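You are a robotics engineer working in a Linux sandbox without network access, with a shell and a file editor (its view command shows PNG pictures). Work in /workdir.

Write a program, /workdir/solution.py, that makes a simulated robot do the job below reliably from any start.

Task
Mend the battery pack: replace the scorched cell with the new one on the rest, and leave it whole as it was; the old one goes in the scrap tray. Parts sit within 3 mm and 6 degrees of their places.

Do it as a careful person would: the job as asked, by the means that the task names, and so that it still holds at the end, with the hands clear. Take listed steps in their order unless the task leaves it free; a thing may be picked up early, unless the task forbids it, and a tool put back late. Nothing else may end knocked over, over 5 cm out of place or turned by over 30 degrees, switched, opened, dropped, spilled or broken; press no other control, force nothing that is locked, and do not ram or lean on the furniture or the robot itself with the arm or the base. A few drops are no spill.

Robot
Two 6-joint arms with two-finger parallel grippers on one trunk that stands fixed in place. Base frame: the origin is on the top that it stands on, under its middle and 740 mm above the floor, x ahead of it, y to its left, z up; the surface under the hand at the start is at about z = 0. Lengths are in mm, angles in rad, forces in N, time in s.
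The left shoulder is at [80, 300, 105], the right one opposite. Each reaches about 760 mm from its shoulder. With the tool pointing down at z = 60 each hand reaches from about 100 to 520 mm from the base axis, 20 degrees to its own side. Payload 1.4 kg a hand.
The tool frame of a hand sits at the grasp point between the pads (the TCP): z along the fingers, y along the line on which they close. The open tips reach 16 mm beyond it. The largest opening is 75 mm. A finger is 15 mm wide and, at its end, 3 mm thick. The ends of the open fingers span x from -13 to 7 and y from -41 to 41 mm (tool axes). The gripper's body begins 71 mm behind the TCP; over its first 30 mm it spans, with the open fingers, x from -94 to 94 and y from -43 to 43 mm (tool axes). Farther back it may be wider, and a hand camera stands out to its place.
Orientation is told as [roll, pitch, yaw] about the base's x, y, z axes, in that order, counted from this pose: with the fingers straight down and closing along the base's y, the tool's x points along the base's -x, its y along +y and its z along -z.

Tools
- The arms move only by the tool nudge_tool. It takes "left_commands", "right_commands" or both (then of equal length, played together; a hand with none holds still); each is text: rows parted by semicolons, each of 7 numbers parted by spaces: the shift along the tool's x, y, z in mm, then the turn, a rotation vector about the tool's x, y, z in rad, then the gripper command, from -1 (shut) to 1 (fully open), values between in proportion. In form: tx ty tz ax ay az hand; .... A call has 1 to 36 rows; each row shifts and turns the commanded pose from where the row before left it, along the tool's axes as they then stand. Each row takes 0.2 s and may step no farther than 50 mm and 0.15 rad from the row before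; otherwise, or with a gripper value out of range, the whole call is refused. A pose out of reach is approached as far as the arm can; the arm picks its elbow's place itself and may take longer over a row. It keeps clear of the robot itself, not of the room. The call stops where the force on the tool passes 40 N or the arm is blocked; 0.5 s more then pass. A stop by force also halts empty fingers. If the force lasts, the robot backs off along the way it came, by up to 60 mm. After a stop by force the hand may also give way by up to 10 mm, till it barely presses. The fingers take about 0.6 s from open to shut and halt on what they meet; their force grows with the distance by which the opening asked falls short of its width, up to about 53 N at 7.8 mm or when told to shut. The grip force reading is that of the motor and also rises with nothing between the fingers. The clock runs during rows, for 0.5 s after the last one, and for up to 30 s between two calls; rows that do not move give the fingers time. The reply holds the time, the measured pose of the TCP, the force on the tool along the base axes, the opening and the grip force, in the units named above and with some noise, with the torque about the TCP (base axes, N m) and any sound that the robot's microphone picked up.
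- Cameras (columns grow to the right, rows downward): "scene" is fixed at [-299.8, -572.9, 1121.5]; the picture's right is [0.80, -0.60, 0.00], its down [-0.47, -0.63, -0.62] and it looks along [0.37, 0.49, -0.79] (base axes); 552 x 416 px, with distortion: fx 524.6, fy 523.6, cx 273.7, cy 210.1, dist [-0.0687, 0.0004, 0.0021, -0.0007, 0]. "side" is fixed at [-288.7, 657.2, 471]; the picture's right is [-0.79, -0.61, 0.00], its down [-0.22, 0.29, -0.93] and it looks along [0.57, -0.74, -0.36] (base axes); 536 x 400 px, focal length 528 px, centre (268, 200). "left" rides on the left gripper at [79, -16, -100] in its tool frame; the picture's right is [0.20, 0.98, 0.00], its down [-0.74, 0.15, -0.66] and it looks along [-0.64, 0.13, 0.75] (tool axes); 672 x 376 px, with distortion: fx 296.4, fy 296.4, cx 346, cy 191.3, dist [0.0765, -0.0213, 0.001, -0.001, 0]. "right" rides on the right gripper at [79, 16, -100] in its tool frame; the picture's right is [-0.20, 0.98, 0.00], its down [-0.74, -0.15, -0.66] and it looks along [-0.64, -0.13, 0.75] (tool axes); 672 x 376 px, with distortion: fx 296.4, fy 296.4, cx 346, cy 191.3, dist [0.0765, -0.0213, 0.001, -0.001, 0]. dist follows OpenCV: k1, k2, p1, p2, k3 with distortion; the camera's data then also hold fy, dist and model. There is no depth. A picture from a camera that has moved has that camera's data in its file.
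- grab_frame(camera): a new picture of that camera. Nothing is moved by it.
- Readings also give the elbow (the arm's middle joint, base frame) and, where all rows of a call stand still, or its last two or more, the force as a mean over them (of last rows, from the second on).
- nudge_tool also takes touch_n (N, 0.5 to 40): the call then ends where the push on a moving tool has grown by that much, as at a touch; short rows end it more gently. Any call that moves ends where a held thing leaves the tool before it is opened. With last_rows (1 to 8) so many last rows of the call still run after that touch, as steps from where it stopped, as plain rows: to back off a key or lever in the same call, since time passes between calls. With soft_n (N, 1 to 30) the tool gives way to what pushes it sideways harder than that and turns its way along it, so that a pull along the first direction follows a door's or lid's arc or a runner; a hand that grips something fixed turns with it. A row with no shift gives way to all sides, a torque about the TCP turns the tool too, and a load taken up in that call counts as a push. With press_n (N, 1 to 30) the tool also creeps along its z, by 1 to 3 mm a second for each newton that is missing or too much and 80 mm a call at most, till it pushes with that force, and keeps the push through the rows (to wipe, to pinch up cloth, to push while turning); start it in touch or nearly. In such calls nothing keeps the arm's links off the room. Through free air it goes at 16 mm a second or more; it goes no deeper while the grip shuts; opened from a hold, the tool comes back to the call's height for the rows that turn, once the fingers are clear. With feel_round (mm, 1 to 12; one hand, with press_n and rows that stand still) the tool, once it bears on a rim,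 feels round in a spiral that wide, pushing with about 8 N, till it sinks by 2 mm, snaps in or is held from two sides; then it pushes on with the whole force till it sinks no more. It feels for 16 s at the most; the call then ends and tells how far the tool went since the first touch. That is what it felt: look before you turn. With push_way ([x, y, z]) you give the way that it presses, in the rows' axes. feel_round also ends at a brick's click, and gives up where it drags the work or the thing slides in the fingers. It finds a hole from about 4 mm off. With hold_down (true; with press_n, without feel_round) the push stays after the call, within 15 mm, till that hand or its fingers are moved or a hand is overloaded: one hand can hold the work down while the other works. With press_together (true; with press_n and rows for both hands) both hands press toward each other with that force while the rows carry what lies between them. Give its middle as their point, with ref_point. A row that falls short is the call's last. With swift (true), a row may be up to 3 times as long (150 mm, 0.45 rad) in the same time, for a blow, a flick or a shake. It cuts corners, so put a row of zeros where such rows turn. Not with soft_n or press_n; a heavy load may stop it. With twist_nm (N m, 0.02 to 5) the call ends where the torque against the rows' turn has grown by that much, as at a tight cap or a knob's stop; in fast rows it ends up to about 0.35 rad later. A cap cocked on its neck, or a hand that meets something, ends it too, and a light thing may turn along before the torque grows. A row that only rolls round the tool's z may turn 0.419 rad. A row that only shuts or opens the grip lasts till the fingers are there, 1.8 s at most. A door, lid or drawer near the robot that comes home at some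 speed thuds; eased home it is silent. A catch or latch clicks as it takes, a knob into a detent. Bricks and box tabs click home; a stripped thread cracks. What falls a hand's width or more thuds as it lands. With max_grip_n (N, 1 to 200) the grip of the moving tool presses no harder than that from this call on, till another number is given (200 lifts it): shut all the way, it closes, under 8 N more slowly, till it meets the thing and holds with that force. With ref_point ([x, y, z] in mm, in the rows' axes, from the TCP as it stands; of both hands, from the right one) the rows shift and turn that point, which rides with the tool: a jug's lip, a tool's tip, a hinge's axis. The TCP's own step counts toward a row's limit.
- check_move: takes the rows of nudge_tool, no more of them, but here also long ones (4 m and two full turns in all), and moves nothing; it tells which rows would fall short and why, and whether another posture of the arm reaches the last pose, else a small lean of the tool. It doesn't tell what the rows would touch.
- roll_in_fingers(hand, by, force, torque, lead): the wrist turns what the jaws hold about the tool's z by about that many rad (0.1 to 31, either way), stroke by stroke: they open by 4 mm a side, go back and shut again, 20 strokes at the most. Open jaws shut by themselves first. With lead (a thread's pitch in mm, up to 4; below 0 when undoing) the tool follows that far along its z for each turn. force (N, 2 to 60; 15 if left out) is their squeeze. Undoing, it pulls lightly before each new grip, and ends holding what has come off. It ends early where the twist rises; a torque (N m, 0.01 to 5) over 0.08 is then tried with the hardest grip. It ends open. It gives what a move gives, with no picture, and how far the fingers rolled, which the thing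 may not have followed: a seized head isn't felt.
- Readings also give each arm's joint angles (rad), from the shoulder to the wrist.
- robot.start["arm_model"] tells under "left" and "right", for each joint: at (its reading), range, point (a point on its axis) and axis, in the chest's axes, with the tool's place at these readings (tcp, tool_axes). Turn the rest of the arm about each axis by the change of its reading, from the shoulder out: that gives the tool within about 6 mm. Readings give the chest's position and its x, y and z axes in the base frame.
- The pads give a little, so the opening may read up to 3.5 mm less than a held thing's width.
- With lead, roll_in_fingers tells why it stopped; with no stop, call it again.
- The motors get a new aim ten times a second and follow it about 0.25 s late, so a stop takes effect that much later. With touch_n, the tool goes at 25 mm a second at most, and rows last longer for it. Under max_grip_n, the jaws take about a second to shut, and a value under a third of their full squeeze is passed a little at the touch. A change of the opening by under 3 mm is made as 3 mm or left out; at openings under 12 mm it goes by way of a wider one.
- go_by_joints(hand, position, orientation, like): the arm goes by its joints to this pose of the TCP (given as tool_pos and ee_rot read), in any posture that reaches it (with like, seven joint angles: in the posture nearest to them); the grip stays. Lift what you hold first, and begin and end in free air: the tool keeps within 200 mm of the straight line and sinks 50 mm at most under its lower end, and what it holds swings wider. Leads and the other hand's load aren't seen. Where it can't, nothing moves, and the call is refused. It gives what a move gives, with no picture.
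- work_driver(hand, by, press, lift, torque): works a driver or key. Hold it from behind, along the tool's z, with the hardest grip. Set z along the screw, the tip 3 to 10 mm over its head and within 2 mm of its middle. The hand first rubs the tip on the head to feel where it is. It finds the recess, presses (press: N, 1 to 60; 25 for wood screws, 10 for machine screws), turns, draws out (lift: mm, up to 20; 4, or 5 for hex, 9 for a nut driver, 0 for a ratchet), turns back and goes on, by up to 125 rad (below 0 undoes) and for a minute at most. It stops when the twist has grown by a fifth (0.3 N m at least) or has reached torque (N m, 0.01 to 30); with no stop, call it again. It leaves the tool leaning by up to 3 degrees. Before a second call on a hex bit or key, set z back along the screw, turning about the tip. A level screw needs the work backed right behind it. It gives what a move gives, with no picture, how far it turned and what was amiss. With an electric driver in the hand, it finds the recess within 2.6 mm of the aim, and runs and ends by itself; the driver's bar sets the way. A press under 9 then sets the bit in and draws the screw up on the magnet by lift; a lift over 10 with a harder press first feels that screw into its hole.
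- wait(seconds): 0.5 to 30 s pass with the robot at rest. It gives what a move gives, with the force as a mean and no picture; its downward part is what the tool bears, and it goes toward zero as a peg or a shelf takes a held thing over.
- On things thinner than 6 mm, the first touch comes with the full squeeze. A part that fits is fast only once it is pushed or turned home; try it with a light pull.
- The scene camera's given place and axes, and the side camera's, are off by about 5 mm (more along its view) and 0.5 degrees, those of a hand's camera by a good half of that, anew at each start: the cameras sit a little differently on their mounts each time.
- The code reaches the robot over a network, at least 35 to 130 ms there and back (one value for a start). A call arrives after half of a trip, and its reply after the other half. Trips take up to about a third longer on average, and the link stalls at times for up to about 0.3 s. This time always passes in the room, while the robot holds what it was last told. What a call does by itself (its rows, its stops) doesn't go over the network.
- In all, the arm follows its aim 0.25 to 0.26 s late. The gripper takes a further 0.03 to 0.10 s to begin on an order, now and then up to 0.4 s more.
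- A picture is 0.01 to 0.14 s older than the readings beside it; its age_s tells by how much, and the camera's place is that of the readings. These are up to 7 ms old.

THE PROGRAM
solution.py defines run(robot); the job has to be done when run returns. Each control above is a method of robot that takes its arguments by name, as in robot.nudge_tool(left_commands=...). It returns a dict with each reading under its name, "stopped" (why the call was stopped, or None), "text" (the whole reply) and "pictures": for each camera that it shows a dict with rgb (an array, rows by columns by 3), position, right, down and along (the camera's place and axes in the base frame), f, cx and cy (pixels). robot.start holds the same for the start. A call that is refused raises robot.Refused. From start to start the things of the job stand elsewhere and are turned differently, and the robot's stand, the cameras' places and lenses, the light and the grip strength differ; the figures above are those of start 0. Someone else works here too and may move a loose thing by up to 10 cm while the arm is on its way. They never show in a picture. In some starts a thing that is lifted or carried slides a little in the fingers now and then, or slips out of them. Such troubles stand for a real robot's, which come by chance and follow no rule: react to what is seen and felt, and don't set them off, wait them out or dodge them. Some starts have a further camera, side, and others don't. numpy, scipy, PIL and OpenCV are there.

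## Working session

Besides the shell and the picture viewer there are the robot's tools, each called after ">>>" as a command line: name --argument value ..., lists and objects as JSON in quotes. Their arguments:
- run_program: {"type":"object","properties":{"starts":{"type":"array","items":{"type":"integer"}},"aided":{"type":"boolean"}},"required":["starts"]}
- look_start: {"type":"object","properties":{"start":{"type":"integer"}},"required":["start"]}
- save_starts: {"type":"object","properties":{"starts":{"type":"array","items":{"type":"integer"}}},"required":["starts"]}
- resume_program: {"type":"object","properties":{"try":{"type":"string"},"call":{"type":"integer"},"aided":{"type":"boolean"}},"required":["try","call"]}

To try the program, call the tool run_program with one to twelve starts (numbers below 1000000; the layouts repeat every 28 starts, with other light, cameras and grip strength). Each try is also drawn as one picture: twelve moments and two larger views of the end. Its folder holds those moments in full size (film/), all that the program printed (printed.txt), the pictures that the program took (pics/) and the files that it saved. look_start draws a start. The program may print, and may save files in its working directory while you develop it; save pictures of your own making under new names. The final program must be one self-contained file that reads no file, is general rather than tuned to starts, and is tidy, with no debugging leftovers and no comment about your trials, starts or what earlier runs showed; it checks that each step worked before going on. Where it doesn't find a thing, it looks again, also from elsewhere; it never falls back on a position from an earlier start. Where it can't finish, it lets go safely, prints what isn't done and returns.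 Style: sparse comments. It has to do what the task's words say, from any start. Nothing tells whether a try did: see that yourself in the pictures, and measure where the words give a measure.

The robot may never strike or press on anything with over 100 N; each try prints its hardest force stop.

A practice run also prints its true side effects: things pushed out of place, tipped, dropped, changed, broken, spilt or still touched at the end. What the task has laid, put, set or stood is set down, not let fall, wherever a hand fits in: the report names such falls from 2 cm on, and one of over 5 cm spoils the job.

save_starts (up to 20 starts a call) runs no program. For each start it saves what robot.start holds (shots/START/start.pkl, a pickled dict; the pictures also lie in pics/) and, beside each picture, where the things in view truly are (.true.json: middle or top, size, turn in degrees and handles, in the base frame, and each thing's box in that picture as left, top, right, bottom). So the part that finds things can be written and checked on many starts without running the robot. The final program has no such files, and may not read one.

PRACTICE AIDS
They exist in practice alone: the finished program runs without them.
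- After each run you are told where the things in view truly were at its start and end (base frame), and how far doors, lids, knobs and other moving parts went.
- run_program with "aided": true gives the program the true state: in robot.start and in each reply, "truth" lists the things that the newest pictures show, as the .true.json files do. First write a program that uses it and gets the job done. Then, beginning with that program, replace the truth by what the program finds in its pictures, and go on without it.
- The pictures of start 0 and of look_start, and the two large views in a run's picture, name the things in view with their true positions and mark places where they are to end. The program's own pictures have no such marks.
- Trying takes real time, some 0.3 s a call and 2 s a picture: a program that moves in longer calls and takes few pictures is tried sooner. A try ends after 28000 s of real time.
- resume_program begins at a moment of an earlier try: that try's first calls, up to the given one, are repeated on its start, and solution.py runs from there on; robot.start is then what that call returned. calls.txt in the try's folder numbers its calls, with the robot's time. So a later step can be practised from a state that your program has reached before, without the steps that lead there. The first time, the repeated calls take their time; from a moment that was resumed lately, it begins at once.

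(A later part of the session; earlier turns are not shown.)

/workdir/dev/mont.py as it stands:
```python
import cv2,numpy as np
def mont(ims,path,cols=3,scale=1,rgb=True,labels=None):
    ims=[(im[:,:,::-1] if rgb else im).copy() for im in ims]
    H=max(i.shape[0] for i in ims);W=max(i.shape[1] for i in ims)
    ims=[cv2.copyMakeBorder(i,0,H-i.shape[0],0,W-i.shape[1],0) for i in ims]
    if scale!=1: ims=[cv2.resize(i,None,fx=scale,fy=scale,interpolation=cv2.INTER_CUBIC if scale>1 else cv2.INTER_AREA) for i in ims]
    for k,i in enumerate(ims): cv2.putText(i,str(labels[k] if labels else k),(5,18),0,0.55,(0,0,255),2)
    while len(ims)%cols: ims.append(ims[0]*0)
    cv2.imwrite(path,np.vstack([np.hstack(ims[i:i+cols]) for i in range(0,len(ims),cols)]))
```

```bash
cd /workdir; cat src/c_*.py src/d_*.py
```

```text
# ---------------------------------------------------------------- pictures

TABLE, DARK, YELLOW, WHITE, TEAL, RED, BROWN, HIDDEN = range(8)
PALETTE = np.array([[90, 125, 90], [55, 52, 58], [205, 160, 60], [200, 195, 190],
                    [50, 160, 115], [170, 50, 50], [100, 65, 50]], np.float32)
SHADING = np.array([0.17, 0.17, 0.4, 0.1, 0.4, 0.4, 0.3])
WIDTH, HEIGHT, FOCUS = 672, 376, 296.4
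CENTRE = np.array([335.5, 187.5])
# Outlines of the fingers and the gripper's body in the right camera, shut and fully open, from the centre.
HAND_OUTLINES = [
    ([(-5, -40), (-1, -39), (12, -3), (75, 81), (85, 109), (85, 190), (-10, 190), (-10, 157), (-10, 57), (-8, -16)],
     [(79, -57), (86, -55), (112, -20), (233, 70), (251, 97), (200, 190), (120, 190), (120, 157), (97, 57), (80, -31)]),
    ([(-3, -40), (-7, -39), (-20, -1), (-75, 89), (-100, 190), (5, 190), (5, 135), (0, -16)],
     [(-81, -25), (-87, -24), (-105, 14), (-185, 99), (-230, 190), (-60, 190), (-62, 135), (-73, -1)]),
    ([(-95, 139), (20, 128), (80, 122), (135, 117), (155, 190), (-100, 190)],
     [(-225, 159), (-20, 133), (0, 159), (155, 157), (155, 190), (-230, 190)])]


def project(points):
    return points[..., :2] / np.maximum(points[..., 2:], 1.0) * FOCUS + CENTRE


def rays(pixels):
    return np.concatenate([(pixels - CENTRE) / FOCUS, np.ones_like(pixels[..., :1])], -1)


def tones(rgb):
    """Two hues and, with less weight, the brightness."""
    r, g, b = np.moveaxis(np.log(rgb + 6), -1, 0)
    return np.stack([g - r, g - b, 0.3 * np.log(rgb.mean(-1) + 6)], -1)


def contrast(first, second):
    """The mix of red, green and blue that tells two colours apart best, however they are shaded."""
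    shades = PALETTE[[first, second]] * SHADING[[first, second], None]
    return np.linalg.solve(shades.T @ shades + 20 ** 2 * np.eye(3), PALETTE[second] - PALETTE[first])


TONES = tones(PALETTE)
CONTRASTS = np.array([[contrast(a, b) for b in range(HIDDEN)] for a in range(HIDDEN)])


class View:
    """A hand camera's picture, undistorted, evened out by the table's colour and sorted into colours."""

    def __init__(self, picture, arm):
        self.arm, self.q, self.gap, self.width = arm, arm.q, arm.gap, arm.width
        lens = np.array([[picture['f'], 0, picture['cx'] - 0.5],
                         [0, picture.get('fy', picture['f']), picture['cy'] - 0.5], [0, 0, 1]])
        pinhole = np.array([[FOCUS, 0, CENTRE[0]], [0, FOCUS, CENTRE[1]], [0, 0, 1]])
        maps = cv2.initUndistortRectifyMap(lens, np.array(picture.get('dist', [0] * 5), float), None, pinhole,
                                           (WIDTH, HEIGHT), cv2.CV_32FC1)
        raw = np.asarray(picture['rgb'], np.float32)
        rgb = cv2.GaussianBlur(cv2.remap(raw, *maps, cv2.INTER_LINEAR), (0, 0), 0.7)
        self.border = cv2.remap(np.ones(raw.shape[:2], np.float32), *maps, cv2.INTER_LINEAR) < 0.99
        r, g, b = np.moveaxis(rgb, -1, 0)
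        green = (g > 1.06 * r) & (g < 1.9 * r) & (g > 1.08 * b) & (g > 30)
        if green.mean() > 0.04:
            arm.gain = PALETTE[TABLE] / np.median(rgb[green], 0)
        self.rgb = (rgb * arm.gain).astype(np.float32)
        smooth = tones(cv2.GaussianBlur(self.rgb, (0, 0), 0.8))
        self.colours = np.argmin([norm(smooth - tone) for tone in TONES], 0).astype(np.uint8)
        self.colours[(self.colours == TABLE) & (smooth[..., 0] < 0.17)] = WHITE

    def hide(self, spheres, slip):
        """Blanks out the own hand, displaced by `slip` pixels, and spheres given in the camera's axes."""
        mask = self.border.astype(np.uint8)
        for shut, wide in HAND_OUTLINES:
            outline = np.add(shut, np.subtract(wide, shut) * self.width / 75) * [-self.arm.side, 1]
            cv2.fillPoly(mask, [np.int32(np.round(outline + CENTRE + slip))], 1)
        mask = cv2.dilate(mask, np.ones((7, 7), np.uint8))
        for *centre, radius in spheres:
            if centre[2] > radius and norm(centre[:2]) < 2.5 * centre[2]:
                stretch = (norm(centre) / centre[2]) ** 0.5
                cv2.circle(mask, project(np.array(centre)).astype(int).tolist(),
                           int(FOCUS * (radius + 2) / centre[2] * stretch), 1, -1)
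        self.colours[mask > 0] = HIDDEN

    def colour_at(self, pixels):
        u, v = np.moveaxis(np.round(pixels), -1, 0)
        inside = (u >= 2) & (u < WIDTH - 2) & (v >= 2) & (v < HEIGHT - 2)
        return np.where(inside, self.colours[(v * inside).astype(int), (u * inside).astype(int)], HIDDEN)

    def crossings(self, pixels, normals, sides, reach):
        """Along each normal, the best places where the expected two colours meet, and how well they do."""
        steps = np.arange(-2 * reach - 6, 2 * reach + 7) / 2
        lines = (pixels[:, None] + steps[:, None] * normals[:, None]).astype(np.float32)
        rgb = cv2.remap(self.rgb, lines, None, cv2.INTER_LINEAR, borderMode=cv2.BORDER_REPLICATE)
        slope = np.einsum('nsk,nk->ns', rgb[:, 7:-3] - rgb[:, 3:-7], CONTRASTS[sides[:, 0], sides[:, 1]]).clip(0)
        before, here, after = slope[:, :-2], slope[:, 1:-1], slope[:, 2:]
        tone, (first, second) = tones(rgb), TONES[sides.T][:, :, None]
        apart = second - first
        low, high = tone[:, 1:-11], tone[:, 11:-1]
        change = np.sum((high - low) * apart, -1) / norm(apart) ** 2
        misfit = np.maximum(norm(low - first), norm(high - second)) / norm(apart)
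        score = np.clip(4 * change - 1, 0, 1) * np.clip(3 - 3 * misfit, 0, 1) * ((here >= before) & (here > after))
        score *= (self.colour_at(lines[:, 6:-6]) != HIDDEN) * here / ndimage.maximum_filter1d(here + 1e-6, 9, 1)
        places = steps[6:-6] + 0.25 * (before - after) / np.minimum(before - 2 * here + after, -1e-6)
        best = np.argsort(-score, 1)[:, :4]
        return np.take_along_axis(places, best, 1), np.take_along_axis(score, best, 1)


# ---------------------------------------------------------------- parts

class Solid:
    """A box, or a rod along x, of one colour, with points and directions along its edges."""

    def __init__(self, colour, xs, ys, zs, rod=False):
        self.colour, self.rod = colour, rod
        self.low, self.high = np.sort(np.array([xs, ys, zs], float)).T
        self.middle, self.half = (self.low + self.high) / 2, (self.high - self.low) / 2
        self.hull = np.array(list(itertools.product(xs, ys, zs)) * 2, float)
        points, ways = [], []
        if rod:
            angles = np.arange(16) * np.pi / 8
            ring = np.c_[0 * angles, np.cos(angles), np.sin(angles)]
            points = [[x, 0, 0] + self.middle * [0, 1, 1] + ring * self.half[1] for x in xs]
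            ways = [np.cross([1, 0, 0], ring)] * 2
            self.hull = np.vstack(points)[::2]
        for axis in () if rod else np.flatnonzero(self.half > 1.4):
            for corner in self.hull[:8]:
                if corner[axis] == self.low[axis] and (self.half[Z] > 0.2 or corner[Z] == self.high[Z]):
                    points.append(self.along(corner, axis))
                    ways.append(0 * points[-1] + np.eye(3)[axis])
        self.points, self.ways = np.vstack(points), np.vstack(ways)

    def along(self, point, axis):
        count = int(2 * (2 * self.half[axis]) ** 0.65)
        line = np.tile(point, (count, 1))
        line[:, axis] = np.linspace(self.low[axis] + 1, self.high[axis] - 1, count)
        return line

    def edges(self, eye):
        _, y, z = eye - self.middle
        if not self.rod or np.hypot(y, z) <= self.half[1]:
            return self.points, self.ways
        angles = np.arctan2(z, y) + np.array([-1, 1]) * np.arccos(self.half[1] / np.hypot(y, z))
        sides = np.vstack([self.along(self.middle + self.half * [0, np.cos(a), np.sin(a)], X) for a in angles])
        return np.vstack([self.points, sides]), np.vstack([self.ways, 0 * sides + [1, 0, 0]])

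    def depths(self, eye, ways):
        """How far along each ray from the eye the solid is met."""
        ends = (np.array([self.low, self.high])[..., None] - eye[:, None]) / (ways + 1e-12)
        enter, leave = ends.min(0), ends.max(0)
        if self.rod:
            start, square = (eye - self.middle)[1:], ways[1] ** 2 + ways[2] ** 2 + 1e-12
            nearest = -(start @ ways[1:]) / square
            chord = nearest ** 2 - (start @ start - self.half[1] ** 2) / square
            chord = np.sign(chord) * np.sqrt(abs(chord))
            enter[1:], leave[1:] = nearest - chord, nearest + chord
        enter = enter.max(0)
        return np.where((enter <= leave.min(0)) & (enter > 0), enter, np.inf)


def both(half):
    return -half, half


def cell_solids(colour):
    return [Solid(colour, (-32.5, 26), both(8.8), both(8.8), True), Solid(RED, (26, 32.5), both(8.9), both(8.9), True)]


SHELL = [Solid(DARK, both(148), both(17), (0, 5.8))] + [
    Solid(DARK, (142 * s, 145.5 * s), both(13.5), (0, 13.7)) for s in (-1, 1)] + [
    Solid(HIDDEN, (x - 4, x + 4), both(9.5), (2.5, 21.5), True) for x in range(-138, 139, 69)]
PLUG = [Solid(DARK, both(24.3), (17, 30), (0, 8.6)), Solid(YELLOW, both(17.5), (21.5, 30.8), (3, 9.6))]
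LID = [Solid(DARK, both(148), both(17), both(9.5)), Solid(WHITE, both(35.3), both(12.25), (9.7, 9.72))]
CLIP = [Solid(YELLOW, both(9.15), both(20.45), (10.7, 13.3))] + [
    Solid(YELLOW, both(9.15), (17.3 * s, 20.45 * s), (-13, 13.3)) for s in (-1, 1)]
TRAY = [Solid(RED, both(57), both(42), (0, 4))] + [
    Solid(RED, xs, ys, (2, 28)) for s in (-1, 1)
    for xs, ys in (((57 * s, 60 * s), both(43)), (both(58), (42 * s, 45 * s)))]
LID_SEAT = shift(z=15.5)
CLIP_SEATS = [shift(x, 0, 15) for x in (-104, 104)]
BAYS = [shift(x, 0, 12) for x in (-103.5, -34.5, 34.5, 103.5)]


class Part:
    """A rigid thing whose parent is the table (None), another part or an arm."""

    def __init__(self, name, solids, marks=(), rests=(np.eye(4),), blur=1.0, play=1.0, depth=4.0):
        self.name, self.solids, self.marks, self.rests = name, solids, marks, rests
        self.blur, self.play, self.depth = blur, np.array(play), depth
        self.parent = self.local = self.seen = self.seat = None
        self.round = solids[0].rod
        self.hull = np.vstack([solid.hull for solid in solids])

    def resting(self, T):
        """The pose T, moved up or down onto the table."""
        return raised(T, -apply(T, self.hull)[:, 2].min())

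    def width(self, grasp):
        return np.ptp(apply(inverse(grasp), self.hull)[:, 1])

    def ends(self):
        return np.outer([-1, 1], [self.hull[:, 0].max(), 0, 0])
```

```bash
cd /workdir; cat src/e_*.py
```

```text
# ---------------------------------------------------------------- keeping track of things

ON_TABLE = np.array([60, 60, 0.2, 1e-3, 1e-3, 0.5])
SEATED = np.array([0.2, 0.2, 0.2, 2e-3, 1e-3, 1e-3])
IN_HAND = np.array([3, 1, 3, 0.03, 0.06, 0.03])
FINGER_EDGES = np.array([[(7, 2.45, 11), (7.1, 6.15, -11.3)], [(7.05, 5.8, -11.3), (6.8, 20.2, -45)],
                         [(-35.3, 0, -25), (-13.9, 0, 5)]])
GAINS = np.diag([0, 0.9, 1.5, 1.2, 1.5, 1.5, 1.5, 0]) - 0.5
GAINS[:, TABLE], GAINS[TABLE], GAINS[:, HIDDEN] = -1, 0, 0
GAINS[DARK, WHITE], GAINS[RED, BROWN] = 0, 0.6
CELL_SIZE, MAP_CORNER = 5, np.array([-150, -750])
MAP = np.moveaxis(np.mgrid[:220, :300, :1], 0, -1)[:, :, 0] * CELL_SIZE + [*MAP_CORNER, 0]


def on_map(layer, points):
    index = np.clip(np.round((points[..., :2] - MAP_CORNER) / CELL_SIZE).astype(int), 0, np.array(layer.shape) - 1)
    return layer[index[..., 0], index[..., 1]]


def distance_to(region):
    return ndimage.distance_transform_edt(~region) * CELL_SIZE if region.any() else np.full(region.shape, 1e3)


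def paint(canvas, points, colour):
    """Fills the outline of points, given in the camera's axes, in a picture of half the size."""
    if (points[:, 2] > 10).any():
        cv2.fillConvexPoly(canvas, cv2.convexHull(np.int32(project(points) * 4)), int(colour), shift=3)


class Scene:
    """One Kalman filter over the poses of all parts and the calibrations of both arms."""

    def __init__(self, arms):
        self.arms = arms
        rolls = [turn(X, a * np.pi / 2) for a in (0, 1, -1, 2)]
        self.shell = Part('pack', SHELL, (YELLOW, WHITE, TEAL))
        self.plug = Part('connector', PLUG)
        self.lid = Part('lid', LID, (WHITE, DARK), rolls, depth=1.5)
        self.clips = [Part('clip', CLIP, (YELLOW,), rolls[:2] + rolls[3:] + [turn(Y, np.pi / 2)], depth=7)
                      for _ in range(2)]
        self.cells = [Part('cell', cell_solids(TEAL)) for _ in range(3)]
        self.old = Part('scorched cell', cell_solids(BROWN), (BROWN,), play=(1, 1, 20, 60, 60, 1))
        self.new = Part('new cell', cell_solids(TEAL), (TEAL,), play=(1, 1, 20, 60, 60, 1))
        self.tray = Part('scrap tray', TRAY, (RED,), blur=3)
        self.parts = [self.shell, self.plug, self.tray, *self.cells, self.old, self.new, self.lid, *self.clips]
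        size = 0
        for thing in arms + self.parts:
            thing.slot = slice(size, size + (30 if thing in arms else 6))
            size = thing.slot.stop
        self.zero = np.zeros(size)
        self.P = np.diag(np.r_[CALIBRATION_SPREAD, CALIBRATION_SPREAD, self.zero[60:]] ** 2)
        self.postures = {arm: arm.q for arm in arms}
        for part, seat in zip([self.lid] + self.clips, [LID_SEAT] + CLIP_SEATS):
            part.parent, part.local, part.seat = self.shell, seat, seat
            self.P[part.slot, part.slot] = np.diag((SEATED * (1 if part is self.lid else 3)) ** 2)
        self.bare, self.ever_bare, self.bulky = (np.zeros(MAP.shape[:2], bool) for _ in range(3))
        self.from_tall = distance_to(self.bulky)

    def pose(self, thing, x=None):
        x = self.zero if x is None else x
        if isinstance(thing, Part):
            return self.pose(thing.parent, x) @ thing.local @ twist(x[thing.slot])
        return np.eye(4) if thing is None else thing.pose(change=x[thing.slot])

    def camera(self, view, x=None):
        arm, change = view.arm, (self.zero if x is None else x)[view.arm.slot]
        return arm.pose(view.q, view.gap, change) @ arm.mount @ twist((arm.calibration + change)[MOUNT])

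    def known(self):
        return [part for part in self.parts if part.local is not None
                and not (isinstance(part.parent, Part) and part.parent.local is None)]

    def load(self, arm):
        return next((part for part in self.parts if part.parent is arm), None)

    def root(self, part):
        return part.parent if isinstance(part.parent, Part) else part

    def shake(self, part, size):
        """Allows for the part having slid on the table by about `size` mm."""
        self.P = self.loosened(part, size * np.array([1, 1, 0, 0, 0, 0.01]), np.eye(4))

    def family(self, root):
        return [root] + [part for part in self.parts if part.parent is root]

    def loosened(self, part, spread, axes):
        """The covariance with the part's pose less sure by `spread`, given in those axes."""
        turned = np.kron(np.eye(2), self.pose(part)[:3, :3].T @ axes[:3, :3]) * spread
        P = self.P.copy()
        P[part.slot, part.slot] += turned @ turned.T
        return P

    def put(self, part, parent, local, spread):
        """Starts the part afresh at a pose in its parent, with a spread in the parent's axes."""
        part.parent, part.local, part.seen = parent, local, None
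        self.P[part.slot] = self.P[:, part.slot] = 0
        self.P = self.loosened(part, spread, self.pose(parent))

    def hand_over(self, part, parent, spread):
        self.put(part, parent, inverse(self.pose(parent)) @ self.pose(part), spread)

    def commit(self, x, P):
        for arm in self.arms:
            arm.calibration = arm.calibration + x[arm.slot]
        for part in self.known():
            part.local = part.local @ twist(x[part.slot])
        self.P = (P + P.T) / 2

    def age(self, arm, q):
        """Lets the posture-bound joint errors fade with the way that the arm has gone."""
        kept = 0.97 * np.exp(-norm(q - self.postures[arm]) / 0.6)
        self.postures[arm] = q
        rows = np.arange(len(self.zero))[arm.slot][DRIFT]
        arm.calibration[DRIFT] *= kept
        self.P[rows] *= kept
        self.P[:, rows] *= kept
        self.P[rows, rows] += (1 - kept ** 2) * CALIBRATION_SPREAD[DRIFT] ** 2

    def edges(self, view, parts, x):
        """Points on the parts' edges that should show as a change of colour: owner, place, normal, colours."""
        to_camera = inverse(self.camera(view, x))
        solids = [(part, solid, T, inverse(T)) for part in self.known() for T in [to_camera @ self.pose(part, x)]
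                  for solid in part.solids]
        colours = np.array([TABLE] + [solid.colour for _, solid, _, _ in solids])
        rows = []
        for i, (part, solid, T, back) in enumerate(solids):
            if part in parts:
                points, ways = solid.edges(back[:3, 3])
                rows.append(np.c_[apply(T, points), ways @ T[:3, :3].T, np.full(len(points), i + 1)])
        rows = np.vstack(rows)
        rows = rows[(rows[:, 2] > 15) & (view.colour_at(project(rows[:, :3])) != HIDDEN)
                    & (apply(inverse(to_camera), rows[:, :3])[:, 2] > 4)]
        normals = (project(rows[:, :3] + 0.1 * rows[:, 3:6]) - project(rows[:, :3]))[:, ::-1] * [1, -1]
        rows = np.c_[rows, normals / (norm(normals)[:, None] + 1e-12)]

        def beside(distance):
            ways = rays(project(rows[:, :3]) + np.reshape([-distance, distance], (2, 1, 1)) * rows[:, 7:])
            ways = ways.reshape(-1, 3).T
            depths = [solid.depths(back[:3, 3], back[:3, :3] @ ways) for _, solid, _, back in solids]
            return np.argmin([np.full(ways.shape[1], 1e9)] + depths, 0).reshape(2, -1).T

        met = beside(0.15)
        keep = (met == rows[:, 6:7]).any(1) & (colours[met[:, 0]] != colours[met[:, 1]])
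        rows, sides = rows[keep], colours[met[keep]]
        keep = ((colours[beside(2.0)] == sides) & (sides != HIDDEN)).all(1)
        owners = np.array([solids[int(i) - 1][0] for i in rows[keep, 6]], object)
        return owners, rows[keep, :3], rows[keep, 7:], sides[keep]

    def sensitivity(self, view, owners, points, normals, x):
        """How each edge point moves along its normal, in pixels, with the filter's state."""
        camera = self.camera(view, x)
        slope = np.c_[normals, -np.sum(normals * points[:, :2], 1) / points[:, 2]] * FOCUS / points[:, 2:]
        places = np.c_[apply(camera, points), np.ones(len(points))]
        levers = ((slope @ camera[:3, :3].T)[:, :, None] * places[:, None]).reshape(-1, 12)

        def motions(pose, slot):
            back = inverse(pose(x))
            return np.array([(pose(x + step) @ back - np.eye(4))[:3].ravel() / 1e-6
                             for step in np.eye(len(x))[slot] * 1e-6]).T

        J = np.zeros((len(points), len(x)))
        J[:, view.arm.slot] = -levers @ motions(lambda y: self.camera(view, y), view.arm.slot)
        for thing in self.arms + self.parts:
            rows = np.array([thing in (owner, getattr(owner, 'parent', None)) for owner in owners])
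            if rows.any():
                J[rows, thing.slot] += levers[rows] @ motions(lambda y: self.pose(thing, y), thing.slot)
        return J

    def fit(self, view, edges, P, x=None, widest=14.0):
        """Fits the state to the picture's edges. Gives state, information and each part's share of found edges."""
        x = self.zero if x is None else x
        for remaining in range(5, -1, -1):
            owners, points, normals, sides = edges(x)
            if len(owners) < 10:
                return x, 0 * P, {}
            J = self.sensitivity(view, owners, points, normals, x)
            blur = np.array([getattr(owner, 'blur', 1.0) for owner in owners])
            spread = np.minimum(1.3 * np.sqrt(abs(np.sum(J @ P * J, 1))), widest)
            places, scores = view.crossings(project(points), normals, sides, int(2.5 * (spread + blur).max()))
            step = self.zero
            for narrowing in np.geomspace(1, 0.25, 7):
                scale = np.maximum(spread * narrowing, 0.7 * blur)
                shares = scores * np.exp(-0.5 * ((places - (J @ step)[:, None]) / scale[:, None]) ** 2)
                shares /= (shares.sum(1, keepdims=True) + 0.1) * (2 * scale[:, None]) ** 2
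                H = J.T @ (J * shares.sum(1)[:, None])
                step = np.linalg.solve(np.eye(len(x)) + P @ H, P @ (J.T @ np.sum(shares * places, 1) + H @ x)) - x
            x, moved = x + step, J @ step
            if remaining == 0 or (spread.max() < 2.8 and abs(moved / blur).max() < 1.5):
                break
            widest = max(2.5, min(spread.max(), widest) / 2.5)
        found = ((abs(places - moved[:, None]) < 1.3 * blur[:, None]) & (scores > 0.2)).any(1)
        quality = {}
        for owner in {None, *owners}:
            rows = (owners == owner) | (owner is None)
            if rows.sum() >= 10:
                expected, met = (normals[r].T @ normals[r] + 1.5 * np.eye(2) for r in (rows, rows & found))
                quality[owner] = np.linalg.eigvals(np.linalg.solve(expected, met)).real.min()
        return x, H, quality

    def accept(self, view, fitted, P):
        x, H, quality = fitted
        P = np.linalg.solve(np.eye(len(x)) + P @ H, P)
        # The linear model is off in proportion to the angles that are still unknown.
        self.commit(x, P + np.diag(P.diagonal()) * 2 * P.diagonal()[view.arm.slot][OFFSETS].max())
        for part in self.parts:
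            if quality.get(part, 0) > 0.45:
                part.seen = view
                if part.parent is self.shell:
                    self.shell.seen = view

    def finger_edges(self, view, x):
        to_camera = inverse(self.camera(view, x)) @ view.arm.pose(view.q, view.gap, x[view.arm.slot])
        lines = FINGER_EDGES[:3 if view.width > 20 else 2] + [0, view.width / 2, 0]
        lines = apply(to_camera, np.vstack([lines, lines[:, ::-1] * [1, -1, 1]]))
        points = np.linspace(lines[:, 0], lines[:, 1], 12)[1:-1].reshape(-1, 3)
        normals = np.tile(np.diff(project(lines), axis=1)[:, 0, ::-1] * [1, -1], (10, 1))
        normals /= norm(normals)[:, None]
        behind = view.colour_at(project(points) + 14 * normals)
        keep = (behind == TABLE) | (behind == WHITE)
        return np.full(keep.sum(), view.arm), points[keep], normals[keep], np.c_[0 * behind + DARK, behind][keep]

    def prepare(self, view):
        """Checks the camera's mount against the empty fingers, then blanks out both arms."""
        arm = view.arm
        if not self.load(arm):
            fitted = self.fit(view, lambda x: self.finger_edges(view, x), self.P)
            if fitted[2].get(None, 0) > 0.6:
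                self.accept(view, fitted, self.P)
        balls = arm.other.spheres()
        balls[:, :3] = apply(inverse(self.camera(view)), balls[:, :3])
        tips = [inverse(arm.mount @ twist(change))[:3, 3] for change in (arm.calibration[MOUNT], np.zeros(6))]
        view.hide(balls, project(tips[0]) - project(tips[1]))

    def guesses(self, view, root):
        """Poses on the table at which the thing covers a blob of its colours well, the best first."""
        camera = self.camera(view)
        to_camera, colours = inverse(camera), view.colours[::2, ::2].copy()
        colours[(colours == TABLE) & ndimage.binary_dilation((colours != TABLE) & (colours != HIDDEN))] = HIDDEN
        shapes = [(part, solid.colour, solid.hull if part is root else apply(part.local, solid.hull))
                  for part in self.family(root) for solid in part.solids]
        for part in set(self.known()) - set(self.family(root)):
            for solid in part.solids:
                if solid.colour in root.marks:
                    paint(colours, apply(to_camera @ self.pose(part), solid.hull), HIDDEN)
        radius = norm(root.hull).max()

        def score(T, share=False):
            canvas = np.zeros_like(colours)
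            for _, colour, hull in shapes:
                paint(canvas, apply(to_camera @ T, hull), colour)
            gains = GAINS[canvas[canvas > 0], colours[canvas > 0]]
            return gains.sum() / (len(gains) + 10 if share else 1)

        def climb(best, T):
            for size in (16, 16, 8, 8, 4, 2):
                for step in (shift(size), shift(y=size), turn(Z, 0.7 * size / radius)):
                    for move in (step, inverse(step)):
                        upright = shift(*T[:3, 3]) @ turn(Z, heading(T))
                        moved = upright @ move @ inverse(upright) @ T
                        best, T = max((best, T), (score(moved), moved), key=lambda option: option[0])
            return best, T

        blobs = []
        for colour in root.marks:
            _, _, stats, centres = cv2.connectedComponentsWithStats(np.uint8(colours == colour))
            for area, centre in zip(stats[1:, 4], centres[1:]):
                way = camera[:3, :3] @ rays(2 * centre)
                area *= (2 * (camera[2, 3] - 15) / way[2] / FOCUS) ** 2
                if way[2] < -0.25 and 120 < area < 6 * radius ** 2:
                    blobs.append((area * GAINS[colour, colour], colour, way))
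        turns = np.arange(-np.pi, np.pi, min(0.4, 12 / radius))
        if root.local is not None and radius > 50:
            turns = heading(root.local) + turns[abs(turns) < np.pi / 2]
        found = []
        for rest, (_, colour, way) in itertools.product(root.rests, sorted(blobs, key=lambda b: -b[0])[:5]):
            options = []
            for part in {part for part, shade, _ in shapes if shade == colour}:
                anchor = np.vstack([hull for p, shade, hull in shapes if p is part and shade == colour]).mean(0)
                for angle in turns:
                    T = turn(Z, angle) @ root.resting(rest)
                    point = apply(T, anchor)
                    T = shift(*(camera[:3, 3] + way * (point[2] - camera[2, 3]) / way[2] - point)) @ T
                    options.append((score(T), T))
            found += [climb(*option) for option in sorted(options, key=lambda option: -option[0])[:2]]
        found = [(score(T, True), T) for _, T in sorted(found, key=lambda option: -option[0])[:4]]
        return [option for option in found if option[0] > 0.15]

    def track(self, view, root, insist):
        """Follows a thing and what sits in it; if it has moved and is wanted, finds it anew."""
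        def edges(x):
            return self.edges(view, self.family(root), x)

        def attempt(P, x=None):
            fitted = self.fit(view, edges, P, x)
            if fitted[2].get(None, 0) > 0.55:
                self.accept(view, fitted, P)
                return True

        def starts():
            if before is not None:
                yield before, 2 * IN_HAND if root.parent else ON_TABLE * root.play
            if root.parent is None:
                root.local = before
                yield from ((T, ON_TABLE * root.play) for _, T in self.guesses(view, root))

        before, sure = root.local, self.P.copy()
        if before is not None and attempt(sure) or not insist:
            return
        for start, spread in starts():
            self.put(root, root.parent, start, spread)
            x, H, quality = fitted = self.fit(view, edges, self.P, widest=9)
            if quality.get(None, 0) > 0.62:
                if before is not None:
                    change = x.copy()
                    change[root.slot] = offset(before, start @ twist(x[root.slot]))
                    x = np.linalg.solve(np.eye(len(x)) + sure @ H, sure @ H @ change)
                    root.local = before
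                    if change @ H @ (change - x) < 50 and attempt(sure, x):
                        return
                root.local = start
                return self.accept(view, fitted, self.P)
        root.local, self.P = before, sure

    def observe(self, view, wanted=()):
        self.age(view.arm, view.q)
        self.prepare(view)
        if self.load(view.arm):
            self.P = self.loosened(self.load(view.arm), IN_HAND / 3, view.arm.pose())
        for part in sorted(self.parts, key=lambda part: part.parent is not view.arm):
            if not isinstance(part.parent, Part) and (part in wanted or part.local is not None):
                self.track(view, part, part in wanted or part.parent is view.arm)

    def chart(self, view):
        """Notes where the view shows bare table, and where something large."""
        camera = self.camera(view)
        points = apply(inverse(camera), MAP)
        steepness = camera[2, 3] / norm(points)
        colours = np.where((points[..., 2] > 30) & (steepness > 0.3), view.colour_at(project(points)), HIDDEN)
        patches, _ = ndimage.label(ndimage.binary_opening(colours == TABLE, np.ones((3, 3))))
        bare = (patches > 0) & (np.bincount(patches.ravel())[patches] > 300)
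        taken = ndimage.binary_opening(~bare & (colours != HIDDEN), np.ones((2, 2)))
        self.bare = self.bare & ~(taken & (steepness > 0.65)) | bare
        self.ever_bare |= bare
        pale = taken & (colours != RED) & (colours != BROWN)
        self.bulky |= (distance_to(distance_to(~pale) > 45) < 65) & pale
        tall = self.bulky & ~self.ever_bare & (self.from_parts() > 40)
        self.from_tall = distance_to(tall) - distance_to(~tall)

    def from_parts(self, but=None):
        """The map of distances to the parts that lie on the table."""
        covered = np.zeros(MAP.shape[:2], np.uint8)
        for part in self.known():
            if part is not but and not isinstance(part.parent, Arm):
                corners = (apply(self.pose(part), part.hull)[:, :2] - MAP_CORNER) / CELL_SIZE
                cv2.fillConvexPoly(covered, cv2.convexHull(np.int32(np.round(corners[:, ::-1]))), 1)
        return distance_to(covered > 0)
```

```bash
cd /workdir; cat src/f_*.py; cat dev/tail.py dev/rv.py dev/cal.py
```

```text
# ---------------------------------------------------------------- planning

HOME = np.array([-0.1, -0.45, -0.55, 1.45, 0, 0])
FOLDED = np.array([0, -0.5, 0.2, 1.3, 0, 0])
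COLUMNS = np.array([(0, 0, 50, 2000), (60, 300, 55, 150), (60, -300, 55, 150)])
TALL, CLUTTER, HOVER, UNFIT = 275, 28, 45, 100
HOLDING_FORCE, PULLING_FORCE, SEATING_FORCE = 30, 28, 28


def mirrored(arm, q):
    return q * np.array([arm.side, 1, 1, 1, arm.side, arm.side])


def tool_at(lean=0.0, roll=0.0, spin=0.0, depth=0.0):
    """The tool's pose when its fingertips are `depth` beyond the origin."""
    return turn(X, roll) @ turn(Y, lean) @ turn(Z, spin) @ DOWN @ shift(2, 0, depth - 16)


def tilt(T):
    return np.arccos(np.clip(-T[2, 2], -1, 1))


def backed(T, height):
    """The tool drawn back along its fingers till it is about that much higher."""
    return T @ shift(z=-height / max(-T[2, 2], 0.6))


def cheapest(options):
    return min(options, key=lambda option: option[0], default=(np.inf,))


def apart(first, second):
    """The smallest gap between two sets of spheres; the first may be a stack of sets."""
    gaps = norm(first[..., None, :3] - second[:, :3]) - first[..., None, 3] - second[:, 3]
    return gaps.min((-1, -2)) - 8


def crowding(gaps):
    gaps = np.asarray(gaps)
    return np.exp(-gaps.clip(0) / 12) + (gaps < 0) * (UNFIT - gaps)


class Space:
    """Rates an arm's postures by how clear they are of the robot, of tall things and of the parts."""

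    def __init__(self, scene, arm, width, touched=None, alone=False, without=None):
        self.scene, self.arm, self.width = scene, arm, width
        self.other = None if alone else arm.other.spheres()
        solids = [(part, solid) for part in scene.known() for solid in part.solids
                  if part is not without and not isinstance(part.parent, Arm)]
        self.frames = np.array([inverse(scene.pose(p) @ shift(*s.middle)) for p, s in solids]).reshape(-1, 4, 4)
        self.halves = np.array([solid.half for _, solid in solids]).reshape(-1, 1, 3)
        self.touched = [touched is not None and touched in (part, part.parent) for part, _ in solids]

    def cost(self, q, working=False):
        """In work the fingers may be at the table and at the touched thing; else all stays above the clutter."""
        if q is None or joint_room(q) < 0:
            return 10 * UNFIT
        whole = self.arm.spheres(q, self.width)
        balls, load = whole[:-3], self.scene.load(self.arm)
        if load and not working:
            points = np.vstack([solid.points[::5] for solid in load.solids])
            balls = np.vstack([balls, np.c_[apply(self.arm.pose(q) @ load.local, points), 0 * points[:, 0]]])
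        centres, heights, radii = balls[:, :3], balls[:, 2], balls[:, 3]
        local = centres @ self.frames[:, :3, :3].transpose(0, 2, 1) + self.frames[:, None, :3, 3]
        to_parts = norm((abs(local) - self.halves).clip(0)) - radii
        to_floor = heights - radii - (0 if working else CLUTTER)
        if working:
            to_parts[self.touched, :len(FINGER) * 2] += 30
            to_floor[[0, 1, len(FINGER), len(FINGER) + 1]] += 30
        beside = norm(centres[:, None, :2] - COLUMNS[:, :2]) - COLUMNS[:, 2]
        to_columns = np.maximum(beside, heights[:, None] - COLUMNS[:, 3]).min(1) - radii
        # Tall things mostly slope away, so coming over their foot is only discouraged.
        level = on_map(self.scene.from_tall, centres)
        above = np.minimum(heights - TALL, level + 200)
        upright, sloped = (np.maximum(gap, above) - radii for gap in (level, 0.94 * level + 0.3 * heights))
        gaps = [to_parts.min(initial=UNFIT), to_floor.min(), to_columns.min(), sloped.min(), 150 * joint_room(q)]
        if self.other is not None:
            gaps.append(apart(np.vstack([balls, whole[-3:]]), self.other))
        return crowding(gaps).sum() + np.logaddexp(0, -upright.min() / 15)

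    def work(self, T, force=0, exits=(backed, raised)):
        """The cost of reaching T, pushing upward there with that force, and leaving by the exits."""
        q = self.arm.joints(T)
        cost = self.cost(q, True) + 2 * tilt(T) ** 2
        if force and cost < UNFIT:
            cost += crowding(300 * joint_room(self.arm.pushing(q, force)))
        for leave in exits:
            if cost < UNFIT / 2:
                cost += 0.5 * self.cost(self.arm.joints(leave(T, HOVER)))
        return cost if cost < UNFIT / 2 else np.inf

    def swept(self, T, exits):
        poses = [T] + [leave(T, HOVER) for leave in exits]
        return np.vstack([self.arm.spheres(self.arm.joints(pose), self.width) for pose in poses])

    def leg(self, start, end, arch):
        """Joint waypoints that keep the tool's height even, but for an arch."""
        first, last = self.arm.pose(start)[:3, 3], self.arm.pose(end)[:3, 3]
        length = max(norm(last - first), 150 * abs(end - start).max())
        path = []
        for t in np.linspace(0, 1, int(length / 25) + 2)[1:-1]:
            q = start + (end - start) * t
            T = self.arm.pose(q)
            height = first[2] + (last[2] - first[2]) * t + min(arch, length / 5) * np.sin(np.pi * t) ** 0.5
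            level = self.arm.joints(raised(T, height - T[2, 3]))
            path.append(q if level is None else level)
        return path + [end]

    def path(self, goal):
        """The direct way if it is clear, else one from two trees that grow out of both ends till they meet."""
        start = np.clip(self.arm.q, LOWER, UPPER)
        ends, limit = [(q, self.cost(q)) for q in (start, goal)], 1.2
        if ends[1][1] > max(UNFIT, ends[0][1]):
            raise Setback('there is no room for the %s arm' % self.arm.name)

        def clear(q):
            return self.cost(q) < max([limit] + [cost + 0.4 for end, cost in ends if abs(q - end).max() < 0.35])

        def run(a, b, arch=0):
            return list(itertools.takewhile(clear, self.leg(a, b, arch)))

        def direct(a, b):
            legs = (run(a, b, arch) for arch in (15 if self.scene.load(self.arm) else 40, 0))
            return next((leg for leg in legs if leg and leg[-1] is b), None)

        route, trees, rng = direct(start, goal), ([[start]], [[goal]]), np.random.default_rng(0)
        if route:
            return route
        for limit in np.geomspace(1.2, 3, 400):
            target = np.array([start, goal, FOLDED]).T @ rng.dirichlet([0.4, 0.4, 0.15])
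            target = np.clip(target + rng.normal(0, rng.uniform(0.05, 0.4), 6), LOWER, UPPER)
            met = []
            for tree in trees:
                branch = min(tree, key=lambda branch: norm(branch[-1] - target))
                leg = run(branch[-1], target)
                tree += [branch + leg[:n + 1] for n in range(len(leg))]
                met += [tree[-1]] if leg and leg[-1] is target else []
            if len(met) == 2:
                stops, route = met[0] + met[1][-2::-1], [start]
                while len(stops) > 1:
                    legs = ((n, direct(stops[0], stops[n])) for n in range(len(stops) - 1, 1, -2))
                    n, leg = next((found for found in legs if found[1]), (1, stops[1:2]))
                    stops, route = stops[n:], route + leg
                return route[1:]
        raise Setback('the %s arm has no clear way' % self.arm.name)


def free_spots(scene, part, near):
    """Poses at which the part can lie on bare table, clear of everything, the nearest to a pose first."""
    room = np.minimum(distance_to(~scene.bare) + 15, scene.from_parts(part))
    half = abs(part.hull).max(0)
    grid = MAP[::4, ::4].reshape(-1, 3)
    options = []
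    for angle in np.arange(-np.pi, np.pi, np.pi / 8):
        T = part.resting(turn(Z, heading(near) + angle))
        axis = apply(T, np.linspace(-half, half, 11) * [1, 0, 0])
        gaps = on_map(room, grid[:, None] + axis).min(1) - half[1]
        costs = norm(grid - near[:3, 3]) / 150 + 0.7 * abs(angle) + (60 - gaps).clip(0) / 12
        options += [(cost, shift(*spot) @ T) for cost, spot in zip(costs[gaps > 25], grid[gaps > 25])]
    return sorted(options, key=lambda option: option[0])


def grasps(part):
    """Tool poses in the part's frame, each with the pose that the part then has in the hand."""
    free = part.round and part.parent is None
    for lean, spin in itertools.product(np.linspace(-0.7, 0.7, 11), (0, np.pi)):
        level = tool_at(lean, 0, spin, part.depth)
        for roll in (0, -0.3, 0.3) if free else (0,):
            yield turn(X, roll) @ level, inverse(level)
        if free:
            yield turn(Z, np.pi / 2) @ level, inverse(turn(Z, np.pi / 2) @ level)


def opening_for(part, local):
    return min(part.width(inverse(local)) + (13 if part.round and part.parent else 22), 75)


def plan_place(scene, arm, part, local, base, seats):
    """The best of the seats in `base` for a part that lies so in the hand."""
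    space = Space(scene, arm, part.width(inverse(local)) + 10, scene.shell, alone=True, without=part)
    if base is scene.shell and (abs(local[1, 1]) < 0.95 or local[2, 2] > -0.7):
        seats = ()
    return cheapest((cost + space.work(scene.pose(base) @ seat @ inverse(local), -SEATING_FORCE * (base is scene.shell)),
                     seat) for cost, seat in seats)


def plan_pick(scene, part, pose, onward):
    """The best arm and grasp for the part at that pose, counting the cost of going on with it."""
    options = []
    for arm in scene.arms:
        space = Space(scene, arm, 0, scene.shell, alone=True, without=part)
        for grasp, local in grasps(part):
            space.width = opening_for(part, local)
            cost = space.work(pose @ grasp) + 2 * abs(grasp[2, 1]) + 3 * abs(local[1, 0])
            if cost < UNFIT:
                options.append((cost + onward(arm, local), arm, grasp, local))
    return cheapest(options)


def plan_pull(scene, part, puller, spans, onward):
    """The grasp that pulls a part out of the pack, and the pose in which the other arm holds the pack down."""
    pack, seat, holder = scene.pose(scene.shell), part.local[0, 3], puller.other
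    pulls, swept = [], []
    for grasp, local in grasps(part):
        space = Space(scene, puller, opening_for(part, local), scene.shell, alone=True)
        cost = space.work(scene.pose(part) @ grasp, PULLING_FORCE)
        if cost < UNFIT:
            pulls.append((cost + onward(puller, local), puller, grasp, local))
            swept.append(space.swept(scene.pose(part) @ grasp, (backed, raised)))
    if not pulls:
        return (np.inf,)
    space, rng = Space(scene, holder, 0, scene.shell, alone=True), np.random.default_rng(0)

    def rate(choice):
        x, z = min(((np.clip(choice[0], low, high), z) for low, high, z in spans), key=lambda p: abs(p[0] - choice[0]))
        way, hold = np.sign(seat - x), shift(x, 0, z) @ tool_at(*choice[1:])
        cost = space.work(pack @ hold, -HOLDING_FORCE, [backed]) + 7 * ((148 + way * seat) / (148 + way * x) - 1)
        if cost > UNFIT:
            return np.inf, choice
        near = crowding(apart(np.array(swept), space.swept(pack @ hold, [backed])))
        more, *pull = cheapest((pull[0] + 1.5 * n, *pull[1:]) for pull, n in zip(pulls, near))
        return cost + more, choice, *pull, hold

    options = [rate([seat, 0, 0, 0] + rng.uniform(-1, 1, 4) * [130, 1, 1, np.pi]) for _ in range(1000)]
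    for best in sorted(options, key=lambda option: option[0])[:4]:
        for size in np.geomspace(1, 0.1, 120):
            best = cheapest([best, rate(best[1] + size * rng.normal(0, [25, 0.25, 0.25, 0.5]))])
        options.append(best)
    cost, _, *plan = cheapest(options)
    return cost, *plan


def plan_view(scene, point, avoid):
    """The best arm and posture for a look at a point, from another side than the camera places to avoid."""
    options = []
    for arm in scene.arms:
        space = Space(scene, arm, 0, alone=True)
        for spin, lean, distance in itertools.product(np.arange(12) * np.pi / 6, (-0.3, 0, 0.3, 0.6), (100, 170)):
            T = shift(*point) @ turn(Z, spin) @ tool_at(lean) @ shift(30, 0, -distance)
            eye, q = (T @ arm.mount)[:3, 3], arm.joints(T)
            cost = space.cost(q) + abs(lean) + distance / 200 + sum(3 * np.exp(-norm(eye - e) / 80) for e in avoid)
            if cost < UNFIT and not scene.load(arm):
                options.append((cost + 0.2 * norm(q - arm.q), arm, q))
    return cheapest(options)




# ======== debug tail
import pickle, time, copy, glob, traceback, io
RESUME = None
class Spy:
    def __init__(s, robot): s.r = robot; s.start = robot.start; s.Refused = robot.Refused; s.n = 0; s.t = 0; s.log = []; s.truth = None
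    def __getattr__(s, k):
        if k.startswith('__') or k == 'r': raise AttributeError(k)
        def call(**kw):
            s.n += 1; out = getattr(s.r, k)(**kw); s.t = out.get('t', s.t)
            if out.get('truth'): s.truth = out['truth']
            if out.get('stopped') or out.get('heard') or 'out of reach' in out['text']: note('  !', k, out.get('stopped'), out.get('heard'), 'REACH' * ('out of reach' in out['text']))
            s.log.append((s.n, k, kw, {a: b for a, b in out.items() if a not in ('pictures',)}))
            if k == 'grab_frame': s.pic = out['pictures'][kw['camera']]
            return out
        return call
NOTES = []
def note(*a): NOTES.append('%3d %5.1f ' % (SPY.n, SPY.t) + ' '.join(str(x) for x in a))
def freeze(job):
    class P(pickle.Pickler):
        def persistent_id(s, o): return 'robot' if isinstance(o, Spy) else ('view' if isinstance(o, View) else None)
        def reducer_override(s, o):
            return (str, ('CLASS' + o.__name__,)) if False else NotImplemented
    def plain(o, memo):
        if id(o) in memo: return ('ref', memo[id(o)])
        if isinstance(o, (Spy, View)): return ('x', type(o).__name__)
        if isinstance(o, (Job, Scene, Arm, Part)):
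            memo[id(o)] = k = len(memo); return ('obj', k, type(o).__name__, {a: plain(b, memo) for a, b in vars(o).items() if a not in ('solids', 'hull', 'rests', 'marks', 'play', 'blur', 'depth')})
        if isinstance(o, (list, set)): return (type(o).__name__, [plain(x, memo) for x in o])
        if isinstance(o, dict): return ('dict', [(plain(a, memo), plain(b, memo)) for a, b in o.items()])
        return ('v', copy.deepcopy(o))
    return plain(job, {})
def thaw(data, job, robot):
    objs = {}; arms = iter(job.arms); sc = job.scene
    def which(name, d):
        if name == 'Job': return job
        if name == 'Scene': return sc
        if name == 'Arm': return job.arms[d['name'][1] == 'right']
        return next(p for p in sc.parts if p.slot == d['slot'][1])
    def un(t):
        if t[0] == 'ref': return objs[t[1]]
        if t[0] == 'x': return robot if t[1] == 'Spy' else 'view'
        if t[0] == 'obj':
            objs[t[1]] = o = which(t[2], t[3])
            for a, b in t[3].items(): setattr(o, a, un(b))
            return o
        if t[0] in ('list', 'set'): return {'list': list, 'set': set}[t[0]](un(x) for x in t[1])
        if t[0] == 'dict': return {un(a): un(b) for a, b in t[1]}
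        return t[1]
    return un(data)
def overlay(S, v, sc=1.3):
    im = cv2.resize((255 * np.clip(v.rgb / 255., 0, 1) ** 0.7).astype(np.uint8), None, fx=sc, fy=sc, interpolation=cv2.INTER_CUBIC)
    o, p, n, sd = S.edges(v, S.known(), S.zero)
    if len(o):
        pl, s = v.crossings(project(p), n, sd, 4); ok = ((abs(pl) < 1.3) & (s > .2)).any(1)
        for u, k in zip(project(p), ok): cv2.circle(im, tuple(np.round(((u + .5) * sc - .5) * 8).astype(int)), 7, (0, 0, 255) if k else (255, 0, 255), -1, cv2.LINE_AA, 3)
    return im
def brief(x):
    if isinstance(x, (Part, Arm)): return x.name
    if isinstance(x, np.ndarray) and x.shape == (4, 4): return 'T(%.0f,%.0f,%.0f|%.0f,t%.0f)' % (*x[:3, 3], np.degrees(heading(x)), min(np.degrees(tilt(x)), 180 - np.degrees(tilt(x))))
    if isinstance(x, (int, float)): return '%.4g' % x
    return '.'
def traced(cls, name, after=None):
    f = getattr(cls, name)
    def g(s, *a, **k):
        if not after: note(name, *map(brief, a))
        out = f(s, *a, **k)
        if after: after(s, out, *a)
        return out
    setattr(cls, name, g)
def instrument():
    for n in 'survey find inspect hover descend grasp release pick hold_down pull_out lay_down park lower press_in recover'.split():
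        if hasattr(Job, n): traced(Job, n)
    traced(Job, 'misfit', lambda s, out, *a: note('  misfit', out.ravel().round(1)))
    traced(Arm, 'settle', lambda s, out, goal, *a: note('  settle', out, (s.pose() - goal)[:3, 3].round(1), np.degrees(offset(goal, s.pose())[3:]).round(1)))
    traced(Arm, 'push', lambda s, out, f, *a: note('  push', s.name[0], round(f), s.pose()[:3, 3].round(1), 'F', np.round(SPY.log[-1][3][s.name + '_force']), 'other z %.1f' % s.other.pose()[2, 3], np.round(SPY.log[-1][3][s.other.name + '_force'])))
    traced(Arm, 'grip', lambda s, out, o: note('  grip', s.name[0], round(o), s.width))
    look, step, accept, snap = Job.look, Job.next_step, Scene.accept, Job.snapshot
    Q = []
    def acc(s, view, fitted, P):
        if not any(isinstance(k, Arm) for k in fitted[2]): Q.append('%s %.2f' % ('+'.join(k.name[:4] for k in s.parts if k in fitted[2]), fitted[2].get(None, 0)))
        return accept(s, view, fitted, P)
    def snap2(s, arm):
        v = snap(s, arm); pickle.dump((freeze(s), arm.name, SPY.pic, SPY.truth), open('look_%03d.pkl' % SPY.n, 'wb')); return v
    def look2(s, arm, part):
        S = s.scene; Q.clear(); root = S.root(part); rel = lambda: inverse(arm.pose()) @ S.pose(root) if root.local is not None else np.eye(4)
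        before = rel(); t = time.process_time(); v = look(s, arm, part); d = offset(before, rel())
        note('  look', arm.name[0], root.name, 'OK' if root.seen is v else 'MISS', d[:3].round(1), np.degrees(d[3:]).round(1), '; '.join(Q), '%.1fs' % (time.process_time() - t))
        im = overlay(S, v); cv2.putText(im, '%d %s %s' % (SPY.n, root.name, 'OK' if root.seen is v else 'MISS'), (8, 22), 0, .7, (255, 255, 0), 2); cv2.imwrite('ov_%03d.jpg' % SPY.n, im[..., ::-1])
        return v
    def step2(s):
        out = step(s); note('STEP', out and out[0]); pickle.dump(freeze(s), open('step_%03d.pkl' % SPY.n, 'wb')); return out
    Job.look, Job.next_step, Scene.accept, Job.snapshot = look2, step2, acc, snap2
    init = Setback.__init__
    Setback.__init__ = lambda s, *a: (note('SETBACK', *a), init(s, *a))[1]
def run(robot):
    global SPY
    np.set_printoptions(precision=2, suppress=True, linewidth=200)
    SPY = Spy(robot); instrument()
    try:
        if RESUME:
            folder, SPY.n = RESUME; SPY.start = pickle.load(open('/workdir/runs/%s/start.pkl' % folder, 'rb'))
            job = Job(SPY); thaw(pickle.load(open('/workdir/runs/%s/step_%03d.pkl' % RESUME, 'rb')), job, SPY)
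            pickle.dump(SPY.start, open('start.pkl', 'wb')); job.work()
        else:
            pickle.dump(robot.start, open('start.pkl', 'wb')); Job(SPY).run()
    except Exception:
        print(traceback.format_exc()[-900:])
    finally:
        open('notes.txt', 'w').write('\n'.join(NOTES) + '\n'); pickle.dump(SPY.log, open('calls.pkl', 'wb'))
# helpers to look into a run
import sys,glob,pickle,os,time
sys.path.insert(0,'/workdir/dev')
for f in sorted(glob.glob('/workdir/src/[a-g]_*.py')): exec(compile(open(f).read(),f,'exec'))
exec(open('/workdir/dev/tail.py').read())
from mont import mont
np.set_printoptions(precision=2,suppress=True,linewidth=200)
def folder(run): return sorted(glob.glob('/workdir/runs/%s*'%run))[0]
def calls(run): return {n:(k,kw,out) for n,k,kw,out in pickle.load(open(folder(run)+'/calls.pkl','rb'))}
class Fake:
    class Refused(Exception): pass
    def __init__(s,st): s.start=st
def blank(run): R=Fake(pickle.load(open(folder(run)+'/start.pkl','rb'))); return Job(R)
def at_look(run,n):
    J=blank(run); st,name,pic,tr=pickle.load(open(folder(run)+'/look_%03d.pkl'%n,'rb')); thaw(st,J,J.robot); a=J.arms[name=='right']
    return J,J.scene,View(pic,a),tr
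def at_step(run,n):
    J=blank(run); thaw(pickle.load(open(folder(run)+'/step_%03d.pkl'%n,'rb')),J,J.robot); return J
def ovs(run,ns,cols=2,sc=1): mont([cv2.imread(folder(run)+'/ov_%03d.jpg'%n)[...,::-1] for n in ns],'/workdir/v/a.png',cols,sc)
if __name__=='__main__' and len(sys.argv)>2: ns=eval(sys.argv[2]); ovs(sys.argv[1],ns,2 if len(ns)<=6 else 3,1 if len(ns)<=6 else .7)
exec(open('/workdir/dev/rv.py').read().split("if __name__")[0])
from scipy.optimize import least_squares
def pnp(run,ns,ref):
    """camera pose in the pack's frame for each look, with information"""
    out=[]
    for n in ns:
        J,S,v,tr=at_look(run,n)
        if S.shell.local is None or n<ref:
            K=at_step(run,ref); S=K.scene; a=K.arms[v.arm.name=='right']; a.q,a.gap,a.width=v.q,v.gap,v.width; v.arm=a
        S.observe(v,[S.shell])
        if S.shell.seen is not v: continue
        P=np.zeros_like(S.P); sl=S.shell.slot; P[sl,sl]=np.diag(np.r_[[5]*3,[.03]*3]**2)
        x,H,q=S.fit(v,lambda x:S.edges(v,S.family(S.shell),x),P,widest=3)
        if q.get(None,0)>.6: out.append(dict(n=n,arm=v.arm.name,q=v.q,gap=v.gap,T=inverse(S.camera(v))@S.pose(S.shell,x),H=H[sl,sl],mount=v.arm.calibration[MOUNT].copy(),qual=q[None]))
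    return out,S
if __name__=='__main__':
    D,S=pnp('027',[6,8,10,12,15,17,19,21,24,28,30,32,41,43,45],22); arms={a.name:a for a in S.arms}
    idx=np.r_[0:6,12:30]; T0=shift(217.3,-20.4)@turn(Z,np.radians(-34.6+180))
    def res(p,show=False):
        r=[]
        for k,a in enumerate(S.arms): a.calibration=np.zeros(30); a.calibration[idx]=p[24*k:24*k+24]*CALIBRATION_SPREAD[idx]
        for d in D:
            a=arms[d['arm']]; cam=a.pose(d['q'],d['gap'])@a.mount@twist(a.calibration[MOUNT]); e=offset(cam@d['T'],T0)
            C=np.linalg.inv(d['H']+1e-6*np.eye(6)); Jq=jacobian(a.side,d['q'],apply(inverse(a.pose(d['q'])),T0[:3,3])); Jq=np.kron(np.eye(2),T0[:3,:3].T)@Jq*CALIBRATION_SPREAD[DRIFT]
            w=np.linalg.solve(np.linalg.cholesky(C+Jq@Jq.T),e); r+=list(w)
            if show: print(d['n'],d['arm'][0],d['q'],'%.2f'%d['qual'],'e',e[:3].round(1),np.degrees(e[3:]).round(1),'sd',np.sqrt(np.diag(C))[:3].round(1),np.degrees(np.sqrt(np.diag(C))[3:]).round(1),'chi %.1f'%(w@w))
        return np.r_[r,p]
    p=least_squares(res,np.zeros(48)).x; res(p,True)
    for a in S.arms: print(np.degrees(a.calibration[OFFSETS]),a.calibration[BASE]*[1,1,1,57,57,57],a.calibration[MOUNT]*[1,1,1,57,57,57])
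    for n in (24,28,30,32,41,43,45,53):
        J,S2,v,tr=at_look('027',n); a=S2.arms[0]; print(n,np.degrees(a.calibration[OFFSETS]),a.calibration[BASE]*[1,1,1,57,57,57],a.calibration[MOUNT]*[1,1,1,57,57,57],np.degrees(np.sqrt(S2.P.diagonal()[:6])))
```

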